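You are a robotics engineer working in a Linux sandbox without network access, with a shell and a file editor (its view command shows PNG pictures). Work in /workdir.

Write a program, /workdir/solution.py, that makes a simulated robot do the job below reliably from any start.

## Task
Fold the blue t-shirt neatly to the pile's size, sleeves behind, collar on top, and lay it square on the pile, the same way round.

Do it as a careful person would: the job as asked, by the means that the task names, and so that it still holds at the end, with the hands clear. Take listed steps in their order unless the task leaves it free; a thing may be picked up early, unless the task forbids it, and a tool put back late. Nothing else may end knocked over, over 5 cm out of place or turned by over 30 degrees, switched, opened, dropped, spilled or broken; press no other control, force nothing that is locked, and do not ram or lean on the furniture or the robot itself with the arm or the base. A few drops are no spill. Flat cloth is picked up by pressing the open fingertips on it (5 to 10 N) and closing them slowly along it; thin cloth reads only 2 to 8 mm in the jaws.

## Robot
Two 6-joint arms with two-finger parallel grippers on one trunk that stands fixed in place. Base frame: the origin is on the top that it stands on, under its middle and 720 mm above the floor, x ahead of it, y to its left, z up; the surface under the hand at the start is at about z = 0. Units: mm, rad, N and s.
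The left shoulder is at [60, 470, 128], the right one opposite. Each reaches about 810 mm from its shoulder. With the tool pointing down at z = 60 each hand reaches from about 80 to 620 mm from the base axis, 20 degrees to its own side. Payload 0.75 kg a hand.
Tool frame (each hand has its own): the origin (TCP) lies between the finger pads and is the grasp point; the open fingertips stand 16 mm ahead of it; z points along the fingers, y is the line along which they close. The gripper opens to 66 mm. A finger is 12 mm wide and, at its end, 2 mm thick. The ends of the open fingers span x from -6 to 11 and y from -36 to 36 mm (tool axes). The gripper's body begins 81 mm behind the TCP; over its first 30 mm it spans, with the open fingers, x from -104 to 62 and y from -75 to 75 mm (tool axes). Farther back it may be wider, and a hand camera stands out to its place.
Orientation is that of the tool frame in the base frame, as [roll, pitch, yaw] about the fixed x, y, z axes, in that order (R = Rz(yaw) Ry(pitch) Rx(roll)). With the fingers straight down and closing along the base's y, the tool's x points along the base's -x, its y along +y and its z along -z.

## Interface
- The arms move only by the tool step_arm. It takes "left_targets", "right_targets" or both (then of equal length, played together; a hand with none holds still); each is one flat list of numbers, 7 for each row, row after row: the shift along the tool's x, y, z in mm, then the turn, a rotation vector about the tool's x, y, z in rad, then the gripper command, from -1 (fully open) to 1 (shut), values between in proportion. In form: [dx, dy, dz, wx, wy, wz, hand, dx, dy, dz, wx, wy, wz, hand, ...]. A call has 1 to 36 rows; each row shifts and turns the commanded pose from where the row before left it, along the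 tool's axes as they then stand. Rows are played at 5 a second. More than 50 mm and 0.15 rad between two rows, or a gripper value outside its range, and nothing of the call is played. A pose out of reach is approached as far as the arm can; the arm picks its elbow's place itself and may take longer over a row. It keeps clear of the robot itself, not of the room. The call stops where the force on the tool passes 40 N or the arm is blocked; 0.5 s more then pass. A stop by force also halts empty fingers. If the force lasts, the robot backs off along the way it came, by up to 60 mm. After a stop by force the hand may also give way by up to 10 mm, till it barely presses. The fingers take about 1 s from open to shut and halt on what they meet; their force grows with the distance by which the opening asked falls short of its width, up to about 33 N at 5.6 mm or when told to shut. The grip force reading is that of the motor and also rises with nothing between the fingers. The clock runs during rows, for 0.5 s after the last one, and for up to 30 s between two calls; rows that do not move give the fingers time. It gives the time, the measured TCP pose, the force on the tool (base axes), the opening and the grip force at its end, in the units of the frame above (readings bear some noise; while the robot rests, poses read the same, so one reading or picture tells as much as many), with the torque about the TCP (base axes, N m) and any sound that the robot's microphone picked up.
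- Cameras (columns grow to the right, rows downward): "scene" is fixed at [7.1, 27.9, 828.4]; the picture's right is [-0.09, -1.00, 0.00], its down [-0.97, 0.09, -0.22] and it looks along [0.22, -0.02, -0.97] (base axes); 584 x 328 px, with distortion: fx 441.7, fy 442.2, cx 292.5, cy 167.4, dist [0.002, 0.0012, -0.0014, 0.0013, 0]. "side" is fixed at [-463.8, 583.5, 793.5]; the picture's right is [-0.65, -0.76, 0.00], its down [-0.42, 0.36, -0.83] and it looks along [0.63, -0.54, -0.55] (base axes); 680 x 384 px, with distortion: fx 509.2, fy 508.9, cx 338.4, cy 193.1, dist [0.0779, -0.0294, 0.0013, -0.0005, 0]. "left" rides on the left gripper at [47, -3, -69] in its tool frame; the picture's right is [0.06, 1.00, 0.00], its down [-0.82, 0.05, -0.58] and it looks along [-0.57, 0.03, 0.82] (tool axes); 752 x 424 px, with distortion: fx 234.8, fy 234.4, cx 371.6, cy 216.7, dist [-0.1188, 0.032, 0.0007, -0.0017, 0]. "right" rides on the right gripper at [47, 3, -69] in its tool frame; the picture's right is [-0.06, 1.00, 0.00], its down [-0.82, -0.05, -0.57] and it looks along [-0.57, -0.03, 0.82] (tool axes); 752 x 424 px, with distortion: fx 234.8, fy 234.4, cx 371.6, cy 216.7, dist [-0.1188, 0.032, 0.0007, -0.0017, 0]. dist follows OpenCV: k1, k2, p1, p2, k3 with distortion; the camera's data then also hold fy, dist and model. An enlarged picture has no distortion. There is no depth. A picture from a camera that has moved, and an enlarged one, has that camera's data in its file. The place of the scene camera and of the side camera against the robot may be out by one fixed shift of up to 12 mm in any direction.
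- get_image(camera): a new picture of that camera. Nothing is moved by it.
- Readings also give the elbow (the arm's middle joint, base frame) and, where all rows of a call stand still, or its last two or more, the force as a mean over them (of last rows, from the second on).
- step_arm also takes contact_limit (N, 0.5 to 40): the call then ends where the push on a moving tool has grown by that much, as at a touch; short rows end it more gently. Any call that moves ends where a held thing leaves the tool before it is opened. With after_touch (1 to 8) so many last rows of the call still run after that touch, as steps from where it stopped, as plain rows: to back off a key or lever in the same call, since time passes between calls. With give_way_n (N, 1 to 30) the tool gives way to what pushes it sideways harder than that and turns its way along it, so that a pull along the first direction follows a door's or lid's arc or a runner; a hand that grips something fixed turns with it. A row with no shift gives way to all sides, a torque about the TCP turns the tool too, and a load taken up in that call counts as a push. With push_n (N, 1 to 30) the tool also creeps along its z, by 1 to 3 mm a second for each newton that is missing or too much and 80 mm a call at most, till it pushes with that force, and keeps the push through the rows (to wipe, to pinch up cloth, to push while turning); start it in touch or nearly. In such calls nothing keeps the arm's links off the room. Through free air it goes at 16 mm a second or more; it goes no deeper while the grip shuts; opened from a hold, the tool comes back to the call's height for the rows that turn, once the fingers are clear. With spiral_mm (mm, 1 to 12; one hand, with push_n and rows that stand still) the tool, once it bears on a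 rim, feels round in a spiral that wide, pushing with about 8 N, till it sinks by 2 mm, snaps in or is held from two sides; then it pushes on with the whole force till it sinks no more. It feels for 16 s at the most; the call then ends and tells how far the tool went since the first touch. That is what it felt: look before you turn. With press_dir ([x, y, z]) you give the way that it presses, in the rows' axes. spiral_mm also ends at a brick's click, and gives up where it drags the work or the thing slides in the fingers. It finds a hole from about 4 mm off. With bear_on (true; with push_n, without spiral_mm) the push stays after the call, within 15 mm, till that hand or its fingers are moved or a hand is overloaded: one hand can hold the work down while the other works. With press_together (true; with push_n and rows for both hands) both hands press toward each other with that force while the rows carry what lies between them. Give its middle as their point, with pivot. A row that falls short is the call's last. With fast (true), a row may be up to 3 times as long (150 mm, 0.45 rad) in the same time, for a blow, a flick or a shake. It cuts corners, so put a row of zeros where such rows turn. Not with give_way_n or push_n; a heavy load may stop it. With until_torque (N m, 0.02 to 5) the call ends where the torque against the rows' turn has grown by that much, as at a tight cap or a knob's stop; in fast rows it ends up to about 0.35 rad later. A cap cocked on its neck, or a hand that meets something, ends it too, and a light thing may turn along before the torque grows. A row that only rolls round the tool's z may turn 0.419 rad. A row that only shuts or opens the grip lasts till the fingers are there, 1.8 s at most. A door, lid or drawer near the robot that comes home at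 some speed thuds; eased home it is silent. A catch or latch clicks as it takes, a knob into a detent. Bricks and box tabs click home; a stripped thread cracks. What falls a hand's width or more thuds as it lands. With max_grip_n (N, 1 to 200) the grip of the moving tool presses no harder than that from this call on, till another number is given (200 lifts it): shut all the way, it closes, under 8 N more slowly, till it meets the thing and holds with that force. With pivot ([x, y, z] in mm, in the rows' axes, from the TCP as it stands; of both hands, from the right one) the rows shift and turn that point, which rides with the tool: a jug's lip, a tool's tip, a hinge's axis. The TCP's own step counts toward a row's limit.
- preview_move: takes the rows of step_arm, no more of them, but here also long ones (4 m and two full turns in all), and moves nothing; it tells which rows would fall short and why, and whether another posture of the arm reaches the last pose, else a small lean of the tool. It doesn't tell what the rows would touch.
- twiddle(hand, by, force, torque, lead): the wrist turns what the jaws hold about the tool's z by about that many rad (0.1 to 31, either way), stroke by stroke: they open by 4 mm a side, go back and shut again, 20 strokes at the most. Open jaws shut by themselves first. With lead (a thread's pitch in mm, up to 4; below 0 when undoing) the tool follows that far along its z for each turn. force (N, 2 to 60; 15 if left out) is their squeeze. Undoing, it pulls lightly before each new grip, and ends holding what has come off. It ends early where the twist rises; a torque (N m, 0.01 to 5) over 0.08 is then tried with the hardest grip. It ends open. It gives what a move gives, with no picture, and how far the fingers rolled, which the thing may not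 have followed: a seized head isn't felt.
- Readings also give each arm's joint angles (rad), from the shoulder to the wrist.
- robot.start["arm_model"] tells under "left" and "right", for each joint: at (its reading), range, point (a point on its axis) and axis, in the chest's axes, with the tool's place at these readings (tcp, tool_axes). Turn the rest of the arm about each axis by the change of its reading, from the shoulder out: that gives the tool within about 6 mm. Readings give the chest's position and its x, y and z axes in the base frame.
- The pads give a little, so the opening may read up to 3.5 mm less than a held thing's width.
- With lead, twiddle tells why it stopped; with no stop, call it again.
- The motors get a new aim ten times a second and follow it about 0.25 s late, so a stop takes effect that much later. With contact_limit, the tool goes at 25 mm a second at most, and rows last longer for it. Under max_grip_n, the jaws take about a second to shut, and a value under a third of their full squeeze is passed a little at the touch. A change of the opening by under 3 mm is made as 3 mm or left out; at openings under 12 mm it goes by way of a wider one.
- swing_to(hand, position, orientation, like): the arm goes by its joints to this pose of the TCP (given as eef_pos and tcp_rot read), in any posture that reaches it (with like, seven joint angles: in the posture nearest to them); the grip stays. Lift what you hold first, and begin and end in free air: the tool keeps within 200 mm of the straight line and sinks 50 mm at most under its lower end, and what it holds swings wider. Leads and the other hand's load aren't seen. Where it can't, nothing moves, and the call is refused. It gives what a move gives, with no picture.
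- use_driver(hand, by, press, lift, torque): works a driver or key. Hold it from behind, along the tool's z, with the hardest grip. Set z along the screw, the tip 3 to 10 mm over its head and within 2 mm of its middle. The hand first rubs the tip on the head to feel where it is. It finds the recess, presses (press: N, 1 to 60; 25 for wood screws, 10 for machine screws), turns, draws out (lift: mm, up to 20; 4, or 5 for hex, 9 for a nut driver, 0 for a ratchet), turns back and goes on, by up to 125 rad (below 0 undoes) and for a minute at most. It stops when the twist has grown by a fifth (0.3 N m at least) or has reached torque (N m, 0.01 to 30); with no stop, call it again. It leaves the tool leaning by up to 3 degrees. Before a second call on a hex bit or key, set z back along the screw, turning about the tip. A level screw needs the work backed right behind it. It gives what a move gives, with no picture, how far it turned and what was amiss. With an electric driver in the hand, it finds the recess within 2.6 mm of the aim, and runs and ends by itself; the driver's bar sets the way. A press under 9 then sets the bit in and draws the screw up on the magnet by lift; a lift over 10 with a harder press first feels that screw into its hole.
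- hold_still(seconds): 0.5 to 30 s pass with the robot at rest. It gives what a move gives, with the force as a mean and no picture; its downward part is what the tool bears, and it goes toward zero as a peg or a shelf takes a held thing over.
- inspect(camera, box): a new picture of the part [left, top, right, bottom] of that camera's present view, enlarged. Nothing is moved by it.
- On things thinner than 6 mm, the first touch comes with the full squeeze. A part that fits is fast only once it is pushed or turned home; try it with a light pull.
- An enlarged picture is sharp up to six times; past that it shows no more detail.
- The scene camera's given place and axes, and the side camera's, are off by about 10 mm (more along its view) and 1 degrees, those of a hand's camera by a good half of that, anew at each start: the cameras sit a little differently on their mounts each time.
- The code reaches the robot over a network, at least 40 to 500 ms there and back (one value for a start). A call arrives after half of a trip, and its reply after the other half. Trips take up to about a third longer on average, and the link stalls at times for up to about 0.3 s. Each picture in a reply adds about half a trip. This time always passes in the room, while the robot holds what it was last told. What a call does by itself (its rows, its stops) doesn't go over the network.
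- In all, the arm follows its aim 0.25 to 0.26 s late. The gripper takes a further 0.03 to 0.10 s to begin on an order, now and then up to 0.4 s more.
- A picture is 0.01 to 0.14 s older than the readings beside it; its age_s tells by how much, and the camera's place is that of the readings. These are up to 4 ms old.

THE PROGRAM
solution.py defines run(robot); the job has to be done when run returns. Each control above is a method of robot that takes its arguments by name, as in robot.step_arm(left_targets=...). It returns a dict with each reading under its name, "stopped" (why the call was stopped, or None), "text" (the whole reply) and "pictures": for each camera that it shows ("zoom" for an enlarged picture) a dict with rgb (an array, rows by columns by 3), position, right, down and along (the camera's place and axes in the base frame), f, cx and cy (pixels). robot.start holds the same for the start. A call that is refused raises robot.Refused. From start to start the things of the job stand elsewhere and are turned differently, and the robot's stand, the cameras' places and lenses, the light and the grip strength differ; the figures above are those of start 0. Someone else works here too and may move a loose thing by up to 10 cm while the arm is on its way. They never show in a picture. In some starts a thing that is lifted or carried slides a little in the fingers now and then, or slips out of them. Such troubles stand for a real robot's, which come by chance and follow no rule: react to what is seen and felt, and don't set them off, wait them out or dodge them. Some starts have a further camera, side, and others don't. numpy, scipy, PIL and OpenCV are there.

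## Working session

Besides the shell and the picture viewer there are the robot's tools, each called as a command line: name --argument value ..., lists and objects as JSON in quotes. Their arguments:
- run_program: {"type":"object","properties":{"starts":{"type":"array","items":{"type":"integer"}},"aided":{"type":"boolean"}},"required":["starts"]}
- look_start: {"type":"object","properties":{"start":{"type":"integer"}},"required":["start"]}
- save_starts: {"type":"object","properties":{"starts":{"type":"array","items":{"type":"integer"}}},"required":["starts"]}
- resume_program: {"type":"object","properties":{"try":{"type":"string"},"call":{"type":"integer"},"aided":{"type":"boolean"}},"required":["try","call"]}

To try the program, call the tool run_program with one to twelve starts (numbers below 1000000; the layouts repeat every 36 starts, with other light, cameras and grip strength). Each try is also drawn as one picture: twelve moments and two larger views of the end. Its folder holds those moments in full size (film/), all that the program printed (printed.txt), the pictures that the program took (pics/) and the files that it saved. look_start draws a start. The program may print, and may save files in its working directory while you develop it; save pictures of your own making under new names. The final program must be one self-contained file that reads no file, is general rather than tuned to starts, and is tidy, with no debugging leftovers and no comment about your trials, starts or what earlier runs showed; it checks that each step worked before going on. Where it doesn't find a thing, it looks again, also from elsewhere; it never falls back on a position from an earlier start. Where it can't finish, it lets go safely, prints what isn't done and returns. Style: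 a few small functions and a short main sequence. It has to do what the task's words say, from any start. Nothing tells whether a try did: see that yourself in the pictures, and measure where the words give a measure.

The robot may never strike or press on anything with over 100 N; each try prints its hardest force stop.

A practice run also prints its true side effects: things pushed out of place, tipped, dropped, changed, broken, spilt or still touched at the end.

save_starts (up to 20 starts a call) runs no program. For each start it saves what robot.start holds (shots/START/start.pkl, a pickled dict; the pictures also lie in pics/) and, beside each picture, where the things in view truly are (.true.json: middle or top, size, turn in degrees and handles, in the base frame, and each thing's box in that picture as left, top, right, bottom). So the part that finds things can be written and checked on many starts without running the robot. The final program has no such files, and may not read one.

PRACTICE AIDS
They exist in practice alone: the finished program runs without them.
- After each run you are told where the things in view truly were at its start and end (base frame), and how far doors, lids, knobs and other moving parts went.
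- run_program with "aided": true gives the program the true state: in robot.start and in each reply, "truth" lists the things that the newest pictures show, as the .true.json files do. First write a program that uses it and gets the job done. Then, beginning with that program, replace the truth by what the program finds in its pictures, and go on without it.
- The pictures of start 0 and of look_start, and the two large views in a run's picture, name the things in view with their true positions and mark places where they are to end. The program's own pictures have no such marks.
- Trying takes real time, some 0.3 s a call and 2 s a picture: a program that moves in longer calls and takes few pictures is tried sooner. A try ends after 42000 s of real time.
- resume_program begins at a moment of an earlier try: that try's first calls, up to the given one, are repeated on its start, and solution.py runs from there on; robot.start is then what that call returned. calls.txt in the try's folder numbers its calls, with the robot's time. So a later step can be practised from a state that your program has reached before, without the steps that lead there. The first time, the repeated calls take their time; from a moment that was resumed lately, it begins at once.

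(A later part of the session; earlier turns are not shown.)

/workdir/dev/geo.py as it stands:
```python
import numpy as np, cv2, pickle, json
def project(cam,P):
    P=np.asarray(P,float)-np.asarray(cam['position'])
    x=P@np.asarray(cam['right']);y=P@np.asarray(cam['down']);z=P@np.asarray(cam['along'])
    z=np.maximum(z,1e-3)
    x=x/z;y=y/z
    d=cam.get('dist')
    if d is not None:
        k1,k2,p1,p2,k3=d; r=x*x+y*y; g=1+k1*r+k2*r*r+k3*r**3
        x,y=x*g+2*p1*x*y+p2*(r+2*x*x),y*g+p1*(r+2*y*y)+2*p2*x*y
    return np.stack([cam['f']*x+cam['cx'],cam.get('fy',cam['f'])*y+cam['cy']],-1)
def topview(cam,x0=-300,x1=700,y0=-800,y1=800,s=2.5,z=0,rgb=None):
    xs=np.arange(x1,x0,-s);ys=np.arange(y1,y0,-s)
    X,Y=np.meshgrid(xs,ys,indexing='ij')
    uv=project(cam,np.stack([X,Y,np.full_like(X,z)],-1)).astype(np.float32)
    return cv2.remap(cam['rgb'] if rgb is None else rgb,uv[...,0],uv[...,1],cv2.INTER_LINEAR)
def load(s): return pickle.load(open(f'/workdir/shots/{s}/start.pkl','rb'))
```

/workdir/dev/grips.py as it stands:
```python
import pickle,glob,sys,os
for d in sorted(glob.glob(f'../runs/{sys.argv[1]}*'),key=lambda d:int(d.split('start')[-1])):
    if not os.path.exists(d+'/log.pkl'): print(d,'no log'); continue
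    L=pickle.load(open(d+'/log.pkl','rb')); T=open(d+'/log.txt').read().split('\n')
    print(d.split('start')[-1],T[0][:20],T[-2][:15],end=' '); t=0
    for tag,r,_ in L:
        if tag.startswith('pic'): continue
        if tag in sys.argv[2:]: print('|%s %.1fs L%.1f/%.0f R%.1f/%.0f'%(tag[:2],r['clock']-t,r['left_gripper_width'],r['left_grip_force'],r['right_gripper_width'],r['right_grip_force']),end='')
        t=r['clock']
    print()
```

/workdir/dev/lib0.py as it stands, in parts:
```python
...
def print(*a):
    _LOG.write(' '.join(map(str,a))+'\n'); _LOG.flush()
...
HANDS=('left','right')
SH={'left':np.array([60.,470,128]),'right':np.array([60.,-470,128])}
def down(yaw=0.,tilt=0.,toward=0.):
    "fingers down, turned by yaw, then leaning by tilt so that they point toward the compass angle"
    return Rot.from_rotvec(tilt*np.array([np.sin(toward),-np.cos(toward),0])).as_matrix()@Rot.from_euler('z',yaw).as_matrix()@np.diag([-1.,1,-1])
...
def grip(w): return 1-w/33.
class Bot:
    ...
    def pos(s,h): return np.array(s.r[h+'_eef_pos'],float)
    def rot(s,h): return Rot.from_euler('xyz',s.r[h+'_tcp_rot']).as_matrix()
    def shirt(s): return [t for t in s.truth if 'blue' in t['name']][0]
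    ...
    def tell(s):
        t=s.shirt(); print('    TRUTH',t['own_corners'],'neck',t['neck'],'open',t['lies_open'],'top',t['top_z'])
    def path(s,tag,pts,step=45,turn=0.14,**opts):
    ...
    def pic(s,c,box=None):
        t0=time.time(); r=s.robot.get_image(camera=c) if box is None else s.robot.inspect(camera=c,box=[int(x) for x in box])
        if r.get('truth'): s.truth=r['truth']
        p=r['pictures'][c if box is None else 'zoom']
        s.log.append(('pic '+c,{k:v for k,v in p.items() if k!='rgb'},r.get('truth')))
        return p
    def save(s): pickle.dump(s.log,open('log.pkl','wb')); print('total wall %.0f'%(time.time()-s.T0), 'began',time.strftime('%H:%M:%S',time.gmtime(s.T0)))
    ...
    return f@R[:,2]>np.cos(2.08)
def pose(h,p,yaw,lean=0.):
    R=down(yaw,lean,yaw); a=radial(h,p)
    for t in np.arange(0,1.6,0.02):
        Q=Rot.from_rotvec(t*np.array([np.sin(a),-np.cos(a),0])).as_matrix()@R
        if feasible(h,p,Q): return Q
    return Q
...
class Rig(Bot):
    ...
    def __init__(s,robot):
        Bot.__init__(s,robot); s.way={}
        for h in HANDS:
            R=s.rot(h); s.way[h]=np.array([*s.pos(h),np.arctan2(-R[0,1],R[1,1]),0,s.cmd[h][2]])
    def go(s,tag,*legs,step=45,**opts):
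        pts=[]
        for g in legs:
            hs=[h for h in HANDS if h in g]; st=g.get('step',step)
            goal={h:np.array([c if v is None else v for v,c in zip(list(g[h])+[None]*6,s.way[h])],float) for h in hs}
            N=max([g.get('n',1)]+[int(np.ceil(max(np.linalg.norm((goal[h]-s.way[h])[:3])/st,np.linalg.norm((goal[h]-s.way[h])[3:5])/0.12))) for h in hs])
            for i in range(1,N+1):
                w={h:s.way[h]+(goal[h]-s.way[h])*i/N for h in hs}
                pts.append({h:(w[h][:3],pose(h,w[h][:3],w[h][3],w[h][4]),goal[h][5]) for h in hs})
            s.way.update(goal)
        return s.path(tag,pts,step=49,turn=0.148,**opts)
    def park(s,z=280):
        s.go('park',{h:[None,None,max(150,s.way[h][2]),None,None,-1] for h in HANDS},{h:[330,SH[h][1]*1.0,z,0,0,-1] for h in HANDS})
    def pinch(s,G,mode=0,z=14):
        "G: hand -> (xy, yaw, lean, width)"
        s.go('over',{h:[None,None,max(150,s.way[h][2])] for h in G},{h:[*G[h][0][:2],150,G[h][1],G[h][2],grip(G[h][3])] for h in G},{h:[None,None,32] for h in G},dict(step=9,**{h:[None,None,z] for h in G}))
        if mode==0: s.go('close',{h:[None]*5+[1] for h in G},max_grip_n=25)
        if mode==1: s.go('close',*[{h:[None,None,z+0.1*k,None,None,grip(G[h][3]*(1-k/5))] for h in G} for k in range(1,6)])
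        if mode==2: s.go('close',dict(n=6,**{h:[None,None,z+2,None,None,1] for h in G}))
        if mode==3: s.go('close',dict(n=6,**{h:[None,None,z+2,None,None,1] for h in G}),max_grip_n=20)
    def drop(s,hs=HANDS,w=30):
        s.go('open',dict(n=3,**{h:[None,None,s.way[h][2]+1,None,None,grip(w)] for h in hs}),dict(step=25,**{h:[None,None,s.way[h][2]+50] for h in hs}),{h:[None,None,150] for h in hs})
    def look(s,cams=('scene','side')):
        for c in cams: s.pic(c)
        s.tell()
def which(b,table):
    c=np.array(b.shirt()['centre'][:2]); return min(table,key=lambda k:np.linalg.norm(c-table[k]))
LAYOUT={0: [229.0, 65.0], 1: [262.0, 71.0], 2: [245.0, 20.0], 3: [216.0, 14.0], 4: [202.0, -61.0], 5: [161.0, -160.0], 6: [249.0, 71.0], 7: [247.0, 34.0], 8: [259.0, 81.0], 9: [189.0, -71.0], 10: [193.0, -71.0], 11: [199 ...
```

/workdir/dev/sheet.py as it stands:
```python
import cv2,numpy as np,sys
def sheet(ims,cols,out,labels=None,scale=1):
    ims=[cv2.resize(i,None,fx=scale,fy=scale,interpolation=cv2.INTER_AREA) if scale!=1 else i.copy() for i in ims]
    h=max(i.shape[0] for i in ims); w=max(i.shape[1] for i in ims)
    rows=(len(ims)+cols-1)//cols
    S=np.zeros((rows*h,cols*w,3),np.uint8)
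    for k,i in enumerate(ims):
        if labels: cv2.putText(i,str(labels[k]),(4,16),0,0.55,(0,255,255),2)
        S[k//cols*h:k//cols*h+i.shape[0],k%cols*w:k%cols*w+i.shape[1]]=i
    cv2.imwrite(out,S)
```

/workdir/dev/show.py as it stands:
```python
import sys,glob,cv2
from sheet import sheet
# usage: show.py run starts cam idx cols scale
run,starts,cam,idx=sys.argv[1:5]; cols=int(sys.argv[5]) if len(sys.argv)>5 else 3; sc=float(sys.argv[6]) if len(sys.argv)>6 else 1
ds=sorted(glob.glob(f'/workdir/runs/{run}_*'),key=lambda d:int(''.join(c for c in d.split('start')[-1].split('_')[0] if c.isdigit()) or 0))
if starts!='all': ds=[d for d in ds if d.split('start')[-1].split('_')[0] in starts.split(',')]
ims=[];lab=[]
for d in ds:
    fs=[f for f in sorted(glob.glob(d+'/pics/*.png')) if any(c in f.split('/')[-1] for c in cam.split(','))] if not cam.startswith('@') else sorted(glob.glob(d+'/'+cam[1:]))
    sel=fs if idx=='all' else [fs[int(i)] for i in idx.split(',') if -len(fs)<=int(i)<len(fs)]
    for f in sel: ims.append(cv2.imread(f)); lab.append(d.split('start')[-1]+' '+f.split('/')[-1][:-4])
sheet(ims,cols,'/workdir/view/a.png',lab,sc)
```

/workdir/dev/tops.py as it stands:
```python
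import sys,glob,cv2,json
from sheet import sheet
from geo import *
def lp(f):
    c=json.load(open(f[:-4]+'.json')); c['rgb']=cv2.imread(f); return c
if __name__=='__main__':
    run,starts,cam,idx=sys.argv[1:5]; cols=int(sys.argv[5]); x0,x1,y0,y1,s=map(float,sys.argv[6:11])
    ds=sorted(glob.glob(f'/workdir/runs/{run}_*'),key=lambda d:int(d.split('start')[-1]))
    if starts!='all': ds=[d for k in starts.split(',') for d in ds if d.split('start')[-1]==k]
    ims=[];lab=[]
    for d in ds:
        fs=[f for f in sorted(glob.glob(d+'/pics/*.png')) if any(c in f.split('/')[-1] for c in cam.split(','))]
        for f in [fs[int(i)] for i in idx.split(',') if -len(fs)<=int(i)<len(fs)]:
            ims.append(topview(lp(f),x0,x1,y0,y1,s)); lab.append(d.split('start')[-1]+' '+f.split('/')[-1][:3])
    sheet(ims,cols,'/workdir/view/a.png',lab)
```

View /workdir/view/a.png

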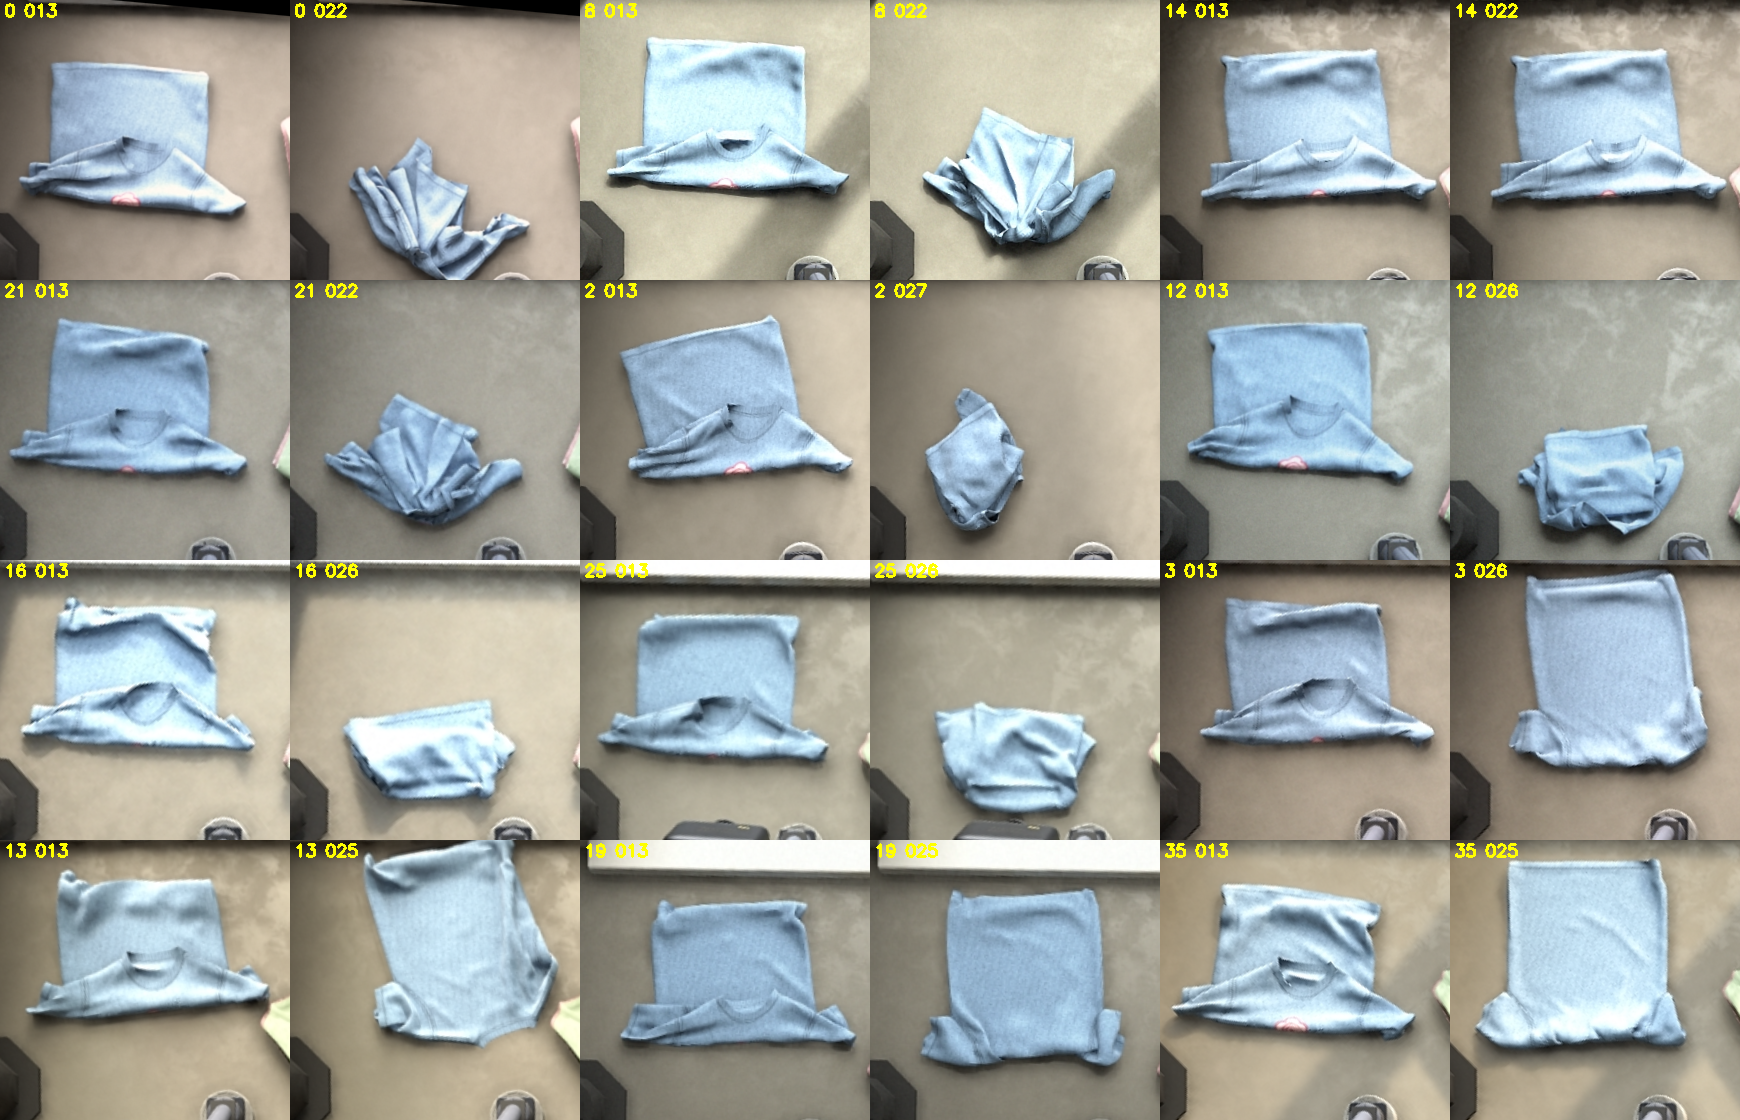

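```bash
cd /workdir/dev; python3 show.py 006 3,13,19,35 scene,side 7,6,8 3 0.85; grep TRUTH ../runs/006_start{3,35,19,0}/log.txt | cut -c12-
```

```text
_start3/log.txt:    TRUTH [[470.0, 298.0, 53.0], [452.0, 17.0, 51.0], [476.0, -86.0, 333.0], [478.0, 370.0, 324.0]] neck [511.0, 131.0, 260.0] open 0.19 top 366.0
_start3/log.txt:    TRUTH [[465.0, 314.0, 14.0], [448.0, 18.0, 2.0], [206.0, -96.0, 7.0], [198.0, 333.0, 3.0]] neck [310.0, 112.0, 13.0] open 0.63 top 38.0
_start3/log.txt:    TRUTH [[256.0, 281.0, 432.0], [263.0, 31.0, 415.0], [254.0, -6.0, 130.0], [242.0, 315.0, 119.0]] neck [221.0, 91.0, 54.0] open 0.17 top 443.0
_start3/log.txt:    TRUTH [[504.0, 293.0, 13.0], [509.0, 21.0, 2.0], [236.0, -9.0, 1.0], [177.0, 310.0, 12.0]] neck [154.0, 76.0, 2.0] open 0.83 top 33.0
_start35/log.txt:    TRUTH [[461.0, 294.0, 54.0], [434.0, -6.0, 54.0], [451.0, -59.0, 325.0], [472.0, 343.0, 331.0]] neck [479.0, 70.0, 306.0] open 0.17 top 365.0
_start35/log.txt:    TRUTH [[459.0, 300.0, 2.0], [429.0, -15.0, 11.0], [211.0, -84.0, 10.0], [221.0, 365.0, 4.0]] neck [313.0, 130.0, 9.0] open 0.64 top 33.0
_start35/log.txt:    TRUTH [[258.0, 291.0, 423.0], [258.0, 17.0, 427.0], [243.0, 23.0, 78.0], [230.0, 364.0, 133.0]] neck [216.0, 157.0, 31.0] open 0.19 top 440.0
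_start35/log.txt:    TRUTH [[506.0, 301.0, 2.0], [510.0, 10.0, 9.0], [202.0, -23.0, 1.0], [184.0, 353.0, 10.0]] neck [199.0, 142.0, 2.0] open 0.81 top 33.0
_start19/log.txt:    TRUTH [[494.0, 304.0, 27.0], [480.0, 20.0, 15.0], [478.0, -74.0, 335.0], [486.0, 378.0, 293.0]] neck [517.0, 134.0, 261.0] open 0.17 top 347.0
_start19/log.txt:    TRUTH [[478.0, 303.0, 4.0], [481.0, 12.0, 1.0], [213.0, -86.0, 17.0], [229.0, 361.0, 8.0]] neck [289.0, 125.0, 6.0] open 0.66 top 37.0
_start19/log.txt:    TRUTH [[264.0, 289.0, 424.0], [267.0, 29.0, 406.0], [260.0, 11.0, 90.0], [249.0, 332.0, 99.0]] neck [230.0, 157.0, 25.0] open 0.18 top 435.0
_start19/log.txt:    TRUTH [[502.0, 295.0, 2.0], [508.0, 27.0, 2.0], [204.0, -47.0, 3.0], [182.0, 348.0, 1.0]] neck [233.0, 142.0, 2.0] open 0.74 top 35.0
_start0/log.txt:    TRUTH [[481.0, 319.0, 79.0], [472.0, 35.0, 68.0], [471.0, -87.0, 336.0], [477.0, 367.0, 326.0]] neck [503.0, 131.0, 256.0] open 0.15 top 367.0
_start0/log.txt:    TRUTH [[464.0, 350.0, 6.0], [445.0, 46.0, 2.0], [191.0, -48.0, 10.0], [218.0, 379.0, 5.0]] neck [310.0, 153.0, 10.0] open 0.65 top 30.0
_start0/log.txt:    TRUTH [[317.0, 192.0, 13.0], [225.0, 93.0, 2.0], [147.0, -33.0, 16.0], [226.0, 304.0, 3.0]] neck [65.0, 153.0, 38.0] open 0.34 top 67.0
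```

View /workdir/view/a.png

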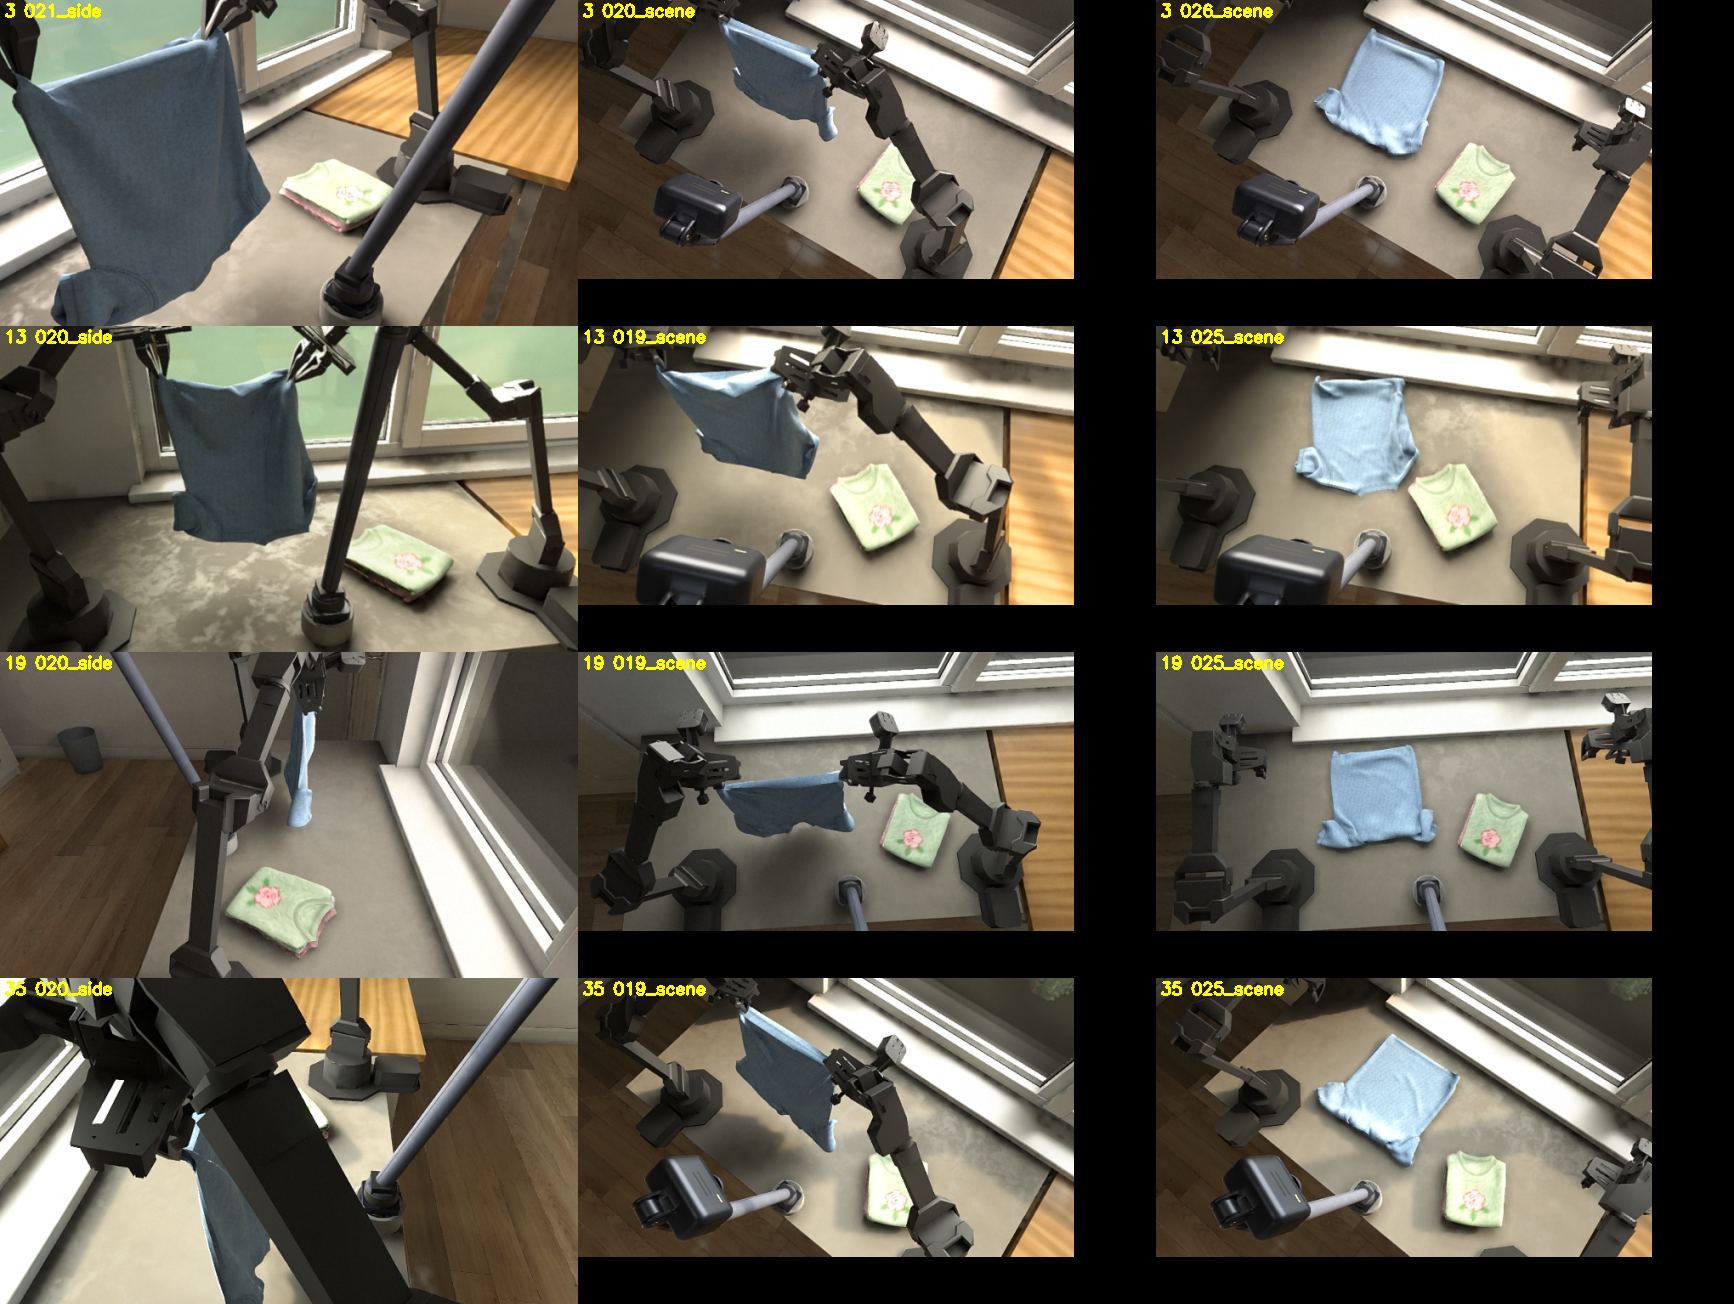

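```bash
cd /workdir/dev; python3 - <<'E'
s=open('lib0.py').read()
s=s.replace("def pose(h,p,yaw,lean=0.):\n    R=down(yaw,lean,yaw);","def pose(h,p,yaw,lean=0.,roll=0.):\n    R=down(yaw,lean,yaw)@Rot.from_euler('x',roll).as_matrix();")
s=s.replace("0,s.cmd[h][2]])","0,s.cmd[h][2],0])").replace("[None]*6,s.way","[None]*7,s.way").replace("(goal[h]-s.way[h])[3:5]","(goal[h]-s.way[h])[[3,4,6]]").replace("w[h][3],w[h][4])","w[h][3],w[h][4],w[h][6])")
s=s.replace("z,0,0,-1] for h in HANDS})","z,0,0,-1,0] for h in HANDS})").replace("grip(G[h][3])] for h in G},{h:[None,None,32]","grip(G[h][3]),0] for h in G},{h:[None,None,32]")
s=s.replace("    def look(s,","""    def tip(s,h):
        w=s.r[h+'_gripper_width']/2+1
        return min((s.pos(h)+s.rot(h)@[x,y,16])[2] for x in(-6,11) for y in(-w,w))
    def look(s,""")
open('lib0.py','w').write(s)
E
cat > first.py <<'E'
def first(b,lay=0):
    t=b.shirt(); A,B=np.array(t['own_corners'][2:]); c=np.array(t['centre'])
    ex=(B-A); ex[2]=0; ex/=np.linalg.norm(ex); ey=np.array([-ex[1],ex[0],0])
    G={}
    for P,u,w in ((A+ex*8-ey*14,-ex,50),(B+ex*6-ey*10,ex,44)):
        h='left' if P[1]>c[1] else 'right'; G[h]=(P,np.arctan2(-u[1],-u[0]),0.3,w)
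    b.go('pre',{h:[200,SH[h][1]*0.55,260,0,0] for h in HANDS})
    b.pinch(G)
    Y=140
    def hold(x,half,z,lean): return {h:[x,Y+s*half,z,-s*np.pi/2,lean] for h,s in (('left',1),('right',-1))}
    b.go('lift',dict(step=30,**{h:[None,None,100] for h in HANDS}),hold(300,160,280,0.5),hold(420,215,400,0.7),dict(step=25,**hold(510,234,360,0.6)),dict(step=15,**hold(520,234,320,0.6)))
    b.tell()
    if lay==0: b.go('lay',hold(430,234,260,0.6),hold(250,234,60,0.3),dict(step=20,**hold(205,234,22,0.2)),step=48)
    if lay==1: b.go('lay',hold(400,234,230,0.6),hold(250,234,60,0.3),dict(step=20,**hold(205,234,22,0.2)),step=25)
    if lay==2: b.path('lay',[{h:(w[:3],pose(h,w[:3],w[3],w[4]),1) for h,w in g.items()} for g in (hold(440,234,270,0.55),hold(350,234,180,0.45),hold(270,234,90,0.35),hold(235,234,50,0.3),hold(215,234,30,0.25),hold(205,234,22,0.2))],step=149,turn=0.44,fast=True); b.way.update({h:np.array([*w,1,0]) for h,w in hold(205,234,22,0.2).items()})
    b.drop(); b.park(); b.look()
E
cat > e5.py <<'E'
def run(robot):
    b=Rig(robot)
    k=[0,2,3,8,12,13,14,16,19,21,25,35].index(which(b,LAYOUT)); roll=[0,0.12,0.25,0.6][k//3]; h0=[2,4,6][k%3]
    print('roll',roll,'h',h0)
    first(b,(k+k//3)%3)
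    t=b.shirt(); H1,H2,A,B=np.array(t['own_corners']); N=np.array(t['neck']); u=(B-A); u[2]=0; u/=np.linalg.norm(u); v=np.array([u[1],-u[0],0]); a=np.arctan2(u[1],u[0])
    w=50 if roll<0.5 else 26; d=(N-(A+B)/2)@v
    S={'left':1,'right':-1}; P={h:N+u*s*105+v*(-14+14-w/2*np.cos(roll)+16*np.sin(roll)) for h,s in S.items()}
    yaw={'left':a-np.pi,'right':a}; ro={}
    for h in S:
        R=pose(h,[*P[h][:2],20],yaw[h],0.25,roll); ro[h]=roll if R[:,2]@v<=0 else -roll
    b.go('over',{h:[*P[h][:2],150,yaw[h],0.25,grip(w),ro[h]] for h in S},{h:[None,None,48] for h in S})
    for h in S: b.pic(h)
    for it in range(2):
        b.go('down',dict(step=8,**{h:[None,None,b.way[h][2]-(b.tip(h)-h0-(0 if it else 5))] for h in S})); print('    tips',[round(b.tip(h),1) for h in S])
    if roll>0.5:
        b.go('slide',dict(step=8,**{h:[*(b.way[h][:3]-v*28)] for h in S})); print('    tips',[round(b.tip(h),1) for h in S])
    for h in S: b.pic(h)
    b.go('close',{h:[None]*5+[1] for h in S},max_grip_n=25); print('    tips',[round(b.tip(h),1) for h in S])
    for h in S: b.pic(h)
    Q={h:b.way[h][:3].copy() for h in S}; d=75
    b.go('unfold',{h:[*(Q[h]-v*d*0.4)[:2],d*0.8+16,None,None,None,0] for h in S},step=20); b.look(('side',))
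    b.go('unfold',{h:[*(Q[h]-v*d*1.2)[:2],d*0.7+16] for h in S},{h:[*(Q[h]-v*(d*2))[:2],24] for h in S},step=25)
    b.drop()
    b.park(); b.look()
    b.save()
E
cat lib0.py first.py e5.py > ../solution.py
```

```text
(no output)
```

run_program --starts '[0,2,3,8,12,13,14,16,19,21,25,35]' --aided true

```text
start 0: the program ran to its end; ended at 44 s after 26 calls; force stops 0; side effects: none; picture: runs/007_start0/film.png
truly, at the start (base frame, mm): blue t-shirt middle [229.0, 65.0, 25.0], its own corners (two of the hem, then the upper outer ends) [[196.0, 89.0, 2.0], [222.0, 31.0, 39.0], [220.0, -44.0, 18.0], [208.0, 180.0, 1.0]], the middle of its top edge [329.0, -20.0, 5.0], 23% lying open; folded t-shirt middle [280.0, -223.0, 31.0], turned -78.0 degrees; folded t-shirt middle [290.0, -211.0, 10.0], turned -81.0 degrees
truly, at the end (base frame, mm): blue t-shirt middle [199.0, 189.0, 11.0], its own corners (two of the hem, then the upper outer ends) [[283.0, 359.0, 13.0], [385.0, 108.0, 7.0], [213.0, -54.0, 15.0], [150.0, 376.0, 4.0]], the middle of its top edge [167.0, 145.0, 32.0], 48% lying open; folded t-shirt middle [280.0, -223.0, 31.0], turned -78.0 degrees; folded t-shirt middle [290.0, -211.0, 10.0], turned -81.0 degrees

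start 2: the program ran to its end; ended at 57 s after 26 calls; force stops 0; side effects: none; picture: runs/007_start2/film.png
truly, at the start (base frame, mm): blue t-shirt middle [245.0, 20.0, 25.0], its own corners (two of the hem, then the upper outer ends) [[205.0, 24.0, 2.0], [257.0, -13.0, 39.0], [294.0, -79.0, 18.0], [169.0, 108.0, 1.0]], the middle of its top edge [375.0, -3.0, 5.0], 22% lying open; folded t-shirt middle [219.0, -260.0, 31.0], turned -80.0 degrees; folded t-shirt middle [230.0, -248.0, 10.0], turned -83.0 degrees
truly, at the end (base frame, mm): blue t-shirt middle [200.0, 132.0, 13.0], its own corners (two of the hem, then the upper outer ends) [[275.0, 293.0, 12.0], [366.0, 104.0, 11.0], [220.0, -106.0, 5.0], [166.0, 285.0, 8.0]], the middle of its top edge [195.0, 76.0, 38.0], 40% lying open; folded t-shirt middle [219.0, -260.0, 31.0], turned -80.0 degrees; folded t-shirt middle [230.0, -248.0, 10.0], turned -83.0 degrees

start 3: the program ran to its end; ended at 49 s after 26 calls; force stops 0; side effects: none; picture: runs/007_start3/film.png
truly, at the start (base frame, mm): blue t-shirt middle [216.0, 14.0, 25.0], its own corners (two of the hem, then the upper outer ends) [[185.0, 40.0, 2.0], [207.0, -20.0, 39.0], [200.0, -94.0, 18.0], [203.0, 130.0, 1.0]], the middle of its top edge [310.0, -77.0, 5.0], 22% lying open; folded t-shirt middle [188.0, -274.0, 31.0], turned -100.0 degrees; folded t-shirt middle [198.0, -277.0, 10.0], turned -103.0 degrees
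truly, at the end (base frame, mm): blue t-shirt middle [282.0, 122.0, 6.0], its own corners (two of the hem, then the upper outer ends) [[450.0, 315.0, 11.0], [492.0, 0.0, 2.0], [198.0, -112.0, 7.0], [182.0, 303.0, 6.0]], the middle of its top edge [302.0, 91.0, 6.0], 67% lying open; folded t-shirt middle [188.0, -274.0, 31.0], turned -100.0 degrees; folded t-shirt middle [198.0, -277.0, 10.0], turned -103.0 degrees

start 8: the program ran to its end; ended at 47 s after 26 calls; force stops 0; side effects: none; picture: runs/007_start8/film.png
truly, at the start (base frame, mm): blue t-shirt middle [259.0, 81.0, 25.0], its own corners (two of the hem, then the upper outer ends) [[220.0, 91.0, 2.0], [266.0, 47.0, 39.0], [295.0, -22.0, 18.0], [194.0, 179.0, 1.0]], the middle of its top edge [385.0, 43.0, 5.0], 23% lying open; folded t-shirt middle [224.0, -260.0, 31.0], turned -60.0 degrees; folded t-shirt middle [229.0, -255.0, 10.0], turned -62.0 degrees
truly, at the end (base frame, mm): blue t-shirt middle [192.0, 137.0, 9.0], its own corners (two of the hem, then the upper outer ends) [[408.0, 197.0, 13.0], [249.0, -69.0, 2.0], [130.0, -82.0, 5.0], [199.0, 353.0, 7.0]], the middle of its top edge [133.0, 142.0, 18.0], 62% lying open; folded t-shirt middle [224.0, -260.0, 31.0], turned -60.0 degrees; folded t-shirt middle [229.0, -255.0, 10.0], turned -62.0 degrees

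start 12: the program ran to its end; ended at 48 s after 26 calls; force stops 0; side effects: none; picture: runs/007_start12/film.png
truly, at the start (base frame, mm): blue t-shirt middle [253.0, 76.0, 25.0], its own corners (two of the hem, then the upper outer ends) [[213.0, 73.0, 2.0], [270.0, 45.0, 39.0], [318.0, -13.0, 18.0], [164.0, 151.0, 1.0]], the middle of its top edge [385.0, 76.0, 5.0], 23% lying open; folded t-shirt middle [144.0, -208.0, 31.0], turned -112.0 degrees; folded t-shirt middle [153.0, -204.0, 10.0], turned -115.0 degrees
truly, at the end (base frame, mm): blue t-shirt middle [208.0, 148.0, 10.0], its own corners (two of the hem, then the upper outer ends) [[417.0, 220.0, 12.0], [273.0, -52.0, 2.0], [164.0, -79.0, 11.0], [207.0, 352.0, 3.0]], the middle of its top edge [101.0, 147.0, 2.0], 60% lying open; folded t-shirt middle [144.0, -208.0, 31.0], turned -112.0 degrees; folded t-shirt middle [153.0, -204.0, 10.0], turned -115.0 degrees

start 13: the program ran to its end; ended at 47 s after 26 calls; force stops 0; side effects: none; picture: runs/007_start13/film.png
truly, at the start (base frame, mm): blue t-shirt middle [146.0, 108.0, 25.0], its own corners (two of the hem, then the upper outer ends) [[107.0, 117.0, 2.0], [154.0, 74.0, 39.0], [183.0, 5.0, 18.0], [80.0, 205.0, 1.0]], the middle of its top edge [272.0, 72.0, 5.0], 23% lying open; folded t-shirt middle [201.0, -182.0, 31.0], turned -57.0 degrees; folded t-shirt middle [206.0, -177.0, 10.0], turned -60.0 degrees
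truly, at the end (base frame, mm): blue t-shirt middle [301.0, 147.0, 7.0], its own corners (two of the hem, then the upper outer ends) [[479.0, 329.0, 2.0], [499.0, 10.0, 2.0], [229.0, -90.0, 40.0], [218.0, 350.0, 4.0]], the middle of its top edge [318.0, 127.0, 8.0], 69% lying open; folded t-shirt middle [173.0, -199.0, 31.0], turned -51.0 degrees; folded t-shirt middle [183.0, -193.0, 10.0], turned -57.0 degrees

start 14: the program ran to its end; ended at 44 s after 26 calls; force stops 0; side effects: none; picture: runs/007_start14/film.png
truly, at the start (base frame, mm): blue t-shirt middle [200.0, 67.0, 25.0], its own corners (two of the hem, then the upper outer ends) [[171.0, 96.0, 2.0], [188.0, 34.0, 38.0], [176.0, -40.0, 18.0], [196.0, 184.0, 1.0]], the middle of its top edge [287.0, -31.0, 5.0], 22% lying open; folded t-shirt middle [169.0, -223.0, 31.0], turned -71.0 degrees; folded t-shirt middle [178.0, -213.0, 10.0], turned -73.0 degrees
truly, at the end (base frame, mm): blue t-shirt middle [261.0, 164.0, 5.0], its own corners (two of the hem, then the upper outer ends) [[478.0, 324.0, 13.0], [474.0, 10.0, 2.0], [140.0, -71.0, 7.0], [194.0, 372.0, 7.0]], the middle of its top edge [102.0, 156.0, 3.0], 88% lying open; folded t-shirt middle [168.0, -226.0, 31.0], turned -71.0 degrees; folded t-shirt middle [178.0, -214.0, 10.0], turned -73.0 degrees

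start 16: the program ran to its end; ended at 52 s after 26 calls; force stops 0; side effects: none; picture: runs/007_start16/film.png
truly, at the start (base frame, mm): blue t-shirt middle [158.0, 108.0, 25.0], its own corners (two of the hem, then the upper outer ends) [[118.0, 107.0, 2.0], [174.0, 77.0, 39.0], [218.0, 16.0, 18.0], [73.0, 187.0, 1.0]], the middle of its top edge [289.0, 101.0, 5.0], 22% lying open; folded t-shirt middle [221.0, -233.0, 31.0], turned -109.0 degrees; folded t-shirt middle [230.0, -231.0, 10.0], turned -111.0 degrees
truly, at the end (base frame, mm): blue t-shirt middle [291.0, 155.0, 6.0], its own corners (two of the hem, then the upper outer ends) [[478.0, 324.0, 14.0], [488.0, 18.0, 2.0], [193.0, -78.0, 15.0], [209.0, 355.0, 3.0]], the middle of its top edge [307.0, 130.0, 11.0], 70% lying open; folded t-shirt middle [221.0, -233.0, 31.0], turned -109.0 degrees; folded t-shirt middle [230.0, -231.0, 10.0], turned -111.0 degrees

start 19: the program ran to its end; ended at 46 s after 26 calls; force stops 0; side effects: none; picture: runs/007_start19/film.png
truly, at the start (base frame, mm): blue t-shirt middle [223.0, 117.0, 25.0], its own corners (two of the hem, then the upper outer ends) [[183.0, 114.0, 2.0], [240.0, 86.0, 39.0], [287.0, 28.0, 18.0], [134.0, 192.0, 1.0]], the middle of its top edge [355.0, 116.0, 5.0], 23% lying open; folded t-shirt middle [188.0, -237.0, 31.0], turned -117.0 degrees; folded t-shirt middle [197.0, -233.0, 10.0], turned -120.0 degrees
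truly, at the end (base frame, mm): blue t-shirt middle [282.0, 130.0, 6.0], its own corners (two of the hem, then the upper outer ends) [[468.0, 320.0, 17.0], [499.0, 25.0, 2.0], [192.0, -108.0, 13.0], [216.0, 327.0, 7.0]], the middle of its top edge [197.0, 83.0, 13.0], 80% lying open; folded t-shirt middle [188.0, -237.0, 31.0], turned -117.0 degrees; folded t-shirt middle [197.0, -233.0, 10.0], turned -120.0 degrees

start 21: the program ran to its end; ended at 51 s after 27 calls; force stops 0; side effects: none; picture: runs/007_start21/film.png
truly, at the start (base frame, mm): blue t-shirt middle [230.0, 61.0, 25.0], its own corners (two of the hem, then the upper outer ends) [[199.0, 87.0, 2.0], [221.0, 27.0, 39.0], [215.0, -47.0, 18.0], [216.0, 177.0, 1.0]], the middle of its top edge [325.0, -30.0, 5.0], 23% lying open; folded t-shirt middle [244.0, -243.0, 31.0], turned -115.0 degrees; folded t-shirt middle [253.0, -239.0, 10.0], turned -118.0 degrees
truly, at the end (base frame, mm): blue t-shirt middle [177.0, 160.0, 10.0], its own corners (two of the hem, then the upper outer ends) [[279.0, 345.0, 14.0], [366.0, 69.0, 9.0], [131.0, -83.0, 14.0], [163.0, 349.0, 5.0]], the middle of its top edge [75.0, 125.0, 2.0], 55% lying open; folded t-shirt middle [244.0, -243.0, 31.0], turned -115.0 degrees; folded t-shirt middle [253.0, -239.0, 10.0], turned -118.0 degrees

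start 25: the program ran to its end; ended at 49 s after 27 calls; force stops 0; side effects: none; picture: runs/007_start25/film.png
truly, at the start (base frame, mm): blue t-shirt middle [175.0, 124.0, 25.0], its own corners (two of the hem, then the upper outer ends) [[142.0, 148.0, 2.0], [167.0, 90.0, 39.0], [165.0, 15.0, 18.0], [155.0, 239.0, 1.0]], the middle of its top edge [274.0, 39.0, 5.0], 23% lying open; folded t-shirt middle [175.0, -244.0, 31.0], turned -56.0 degrees; folded t-shirt middle [180.0, -239.0, 10.0], turned -58.0 degrees
truly, at the end (base frame, mm): blue t-shirt middle [177.0, 145.0, 14.0], its own corners (two of the hem, then the upper outer ends) [[228.0, 340.0, 6.0], [342.0, 102.0, 8.0], [182.0, -101.0, 4.0], [150.0, 318.0, 13.0]], the middle of its top edge [156.0, 84.0, 11.0], 40% lying open; folded t-shirt middle [175.0, -244.0, 31.0], turned -56.0 degrees; folded t-shirt middle [180.0, -239.0, 10.0], turned -58.0 degrees

start 35: the program ran to its end; ended at 56 s after 27 calls; force stops 0; side effects: none; picture: runs/007_start35/film.png
truly, at the start (base frame, mm): blue t-shirt middle [240.0, 9.0, 25.0], its own corners (two of the hem, then the upper outer ends) [[200.0, 16.0, 2.0], [250.0, -25.0, 39.0], [282.0, -92.0, 18.0], [170.0, 102.0, 1.0]], the middle of its top edge [368.0, -21.0, 5.0], 23% lying open; folded t-shirt middle [228.0, -244.0, 31.0], turned -60.0 degrees; folded t-shirt middle [233.0, -239.0, 10.0], turned -63.0 degrees
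truly, at the end (base frame, mm): blue t-shirt middle [176.0, 139.0, 10.0], its own corners (two of the hem, then the upper outer ends) [[390.0, 187.0, 12.0], [207.0, -72.0, 5.0], [108.0, -71.0, 12.0], [201.0, 356.0, 5.0]], the middle of its top edge [84.0, 145.0, 2.0], 57% lying open; folded t-shirt middle [228.0, -244.0, 31.0], turned -60.0 degrees; folded t-shirt middle [233.0, -239.0, 10.0], turned -63.0 degrees
```

```bash
cd /workdir/dev; python3 grips.py 007 close; for s in 0 2 3 8 12 13 14 16 19 21 25 35; do echo $s $(grep tips ../runs/007_start$s/log.txt | sed 's/np.float64//g;s/tips//;s/[()]//g'); done; grep -H TEXT ../runs/007*/log.txt | cut -c12-250; python3 tops.py 007 all scene 1,-1 6 20 580 -130 450 2
```

```text
0 roll 0 h 2 total wall 445  |cl 2.4s L3.6/24 R3.2/33|cl 2.6s L4.6/24 R0.0/0
2 roll 0 h 4 total wall 539  |cl 2.7s L4.2/30 R2.8/32|cl 4.1s L3.9/31 R0.0/11
3 roll 0 h 6 total wall 408  |cl 2.4s L3.2/27 R3.2/33|cl 3.0s L0.7/0 R0.0/0
8 roll 0.12 h 2 total wall 483  |cl 2.4s L3.6/24 R3.4/31|cl 2.9s L2.3/33 R4.4/33
12 roll 0.12 h 4 total wall 486  |cl 2.7s L3.9/25 R2.6/33|cl 3.0s L1.8/33 R4.7/30
13 roll 0.12 h 6 total wall 409  |cl 5.6s L2.5/22 R3.4/5|cl 1.7s L0.0/18 R0.0/17
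14 roll 0.25 h 2 total wall 422  |cl 2.4s L3.2/33 R3.2/33|cl 2.7s L1.9/33 R1.9/33
16 roll 0.25 h 4 total wall 405  |cl 2.8s L3.2/33 R1.8/33|cl 3.1s L1.6/33 R0.0/8
19 roll 0.25 h 6 total wall 402  |cl 1.4s L2.4/24 R1.7/24|cl 2.3s L0.0/19 R1.9/24
21 roll 0.6 h 2 total wall 487  |cl 2.6s L3.3/33 R3.3/33|cl 2.7s L4.0/31 R2.0/25
25 roll 0.6 h 4 total wall 521  |cl 2.4s L3.2/33 R3.2/33|cl 1.9s L2.9/29 R1.7/33
35 roll 0.6 h 6 total wall 549  |cl 2.2s L3.2/24 R3.8/23|cl 6.0s L2.2/22 R5.4/2
0 [6.3, 7.1] [2.3, 1.5] [2.3, -0.8]
2 [8.3, 8.2] [4.4, 3.8] [3.5, 3.0]
3 [11.2, 10.4] [7.1, 5.7] [5.5, 4.0]
8 [6.7, 7.1] [2.2, 2.9] [2.9, 4.0]
12 [9.3, 11.0] [3.6, 4.6] [3.2, 5.9]
13 [10.0, 10.8] [6.2, 5.2] [7.4, 6.6]
14 [6.6, 5.4] [2.1, 2.0] [5.2, 3.9]
16 [7.8, 9.2] [3.8, 4.5] [7.8, 8.3]
19 [10.6, 10.1] [6.3, 5.8] [11.3, 8.8]
21 [7.0, 8.3] [1.2, 1.3] [-3.4, -2.5] [1.8, 3.4]
25 [8.9, 8.5] [5.5, 3.7] [5.0, -6.0] [8.5, 0.9]
35 [10.7, 10.2] [6.3, 7.1] [-1.4, 6.5] [5.5, 8.9]
_start16/log.txt:    TEXT stopped in row 3 (left hand): the held thing left the tool; the commanded pose is now the measured one
```

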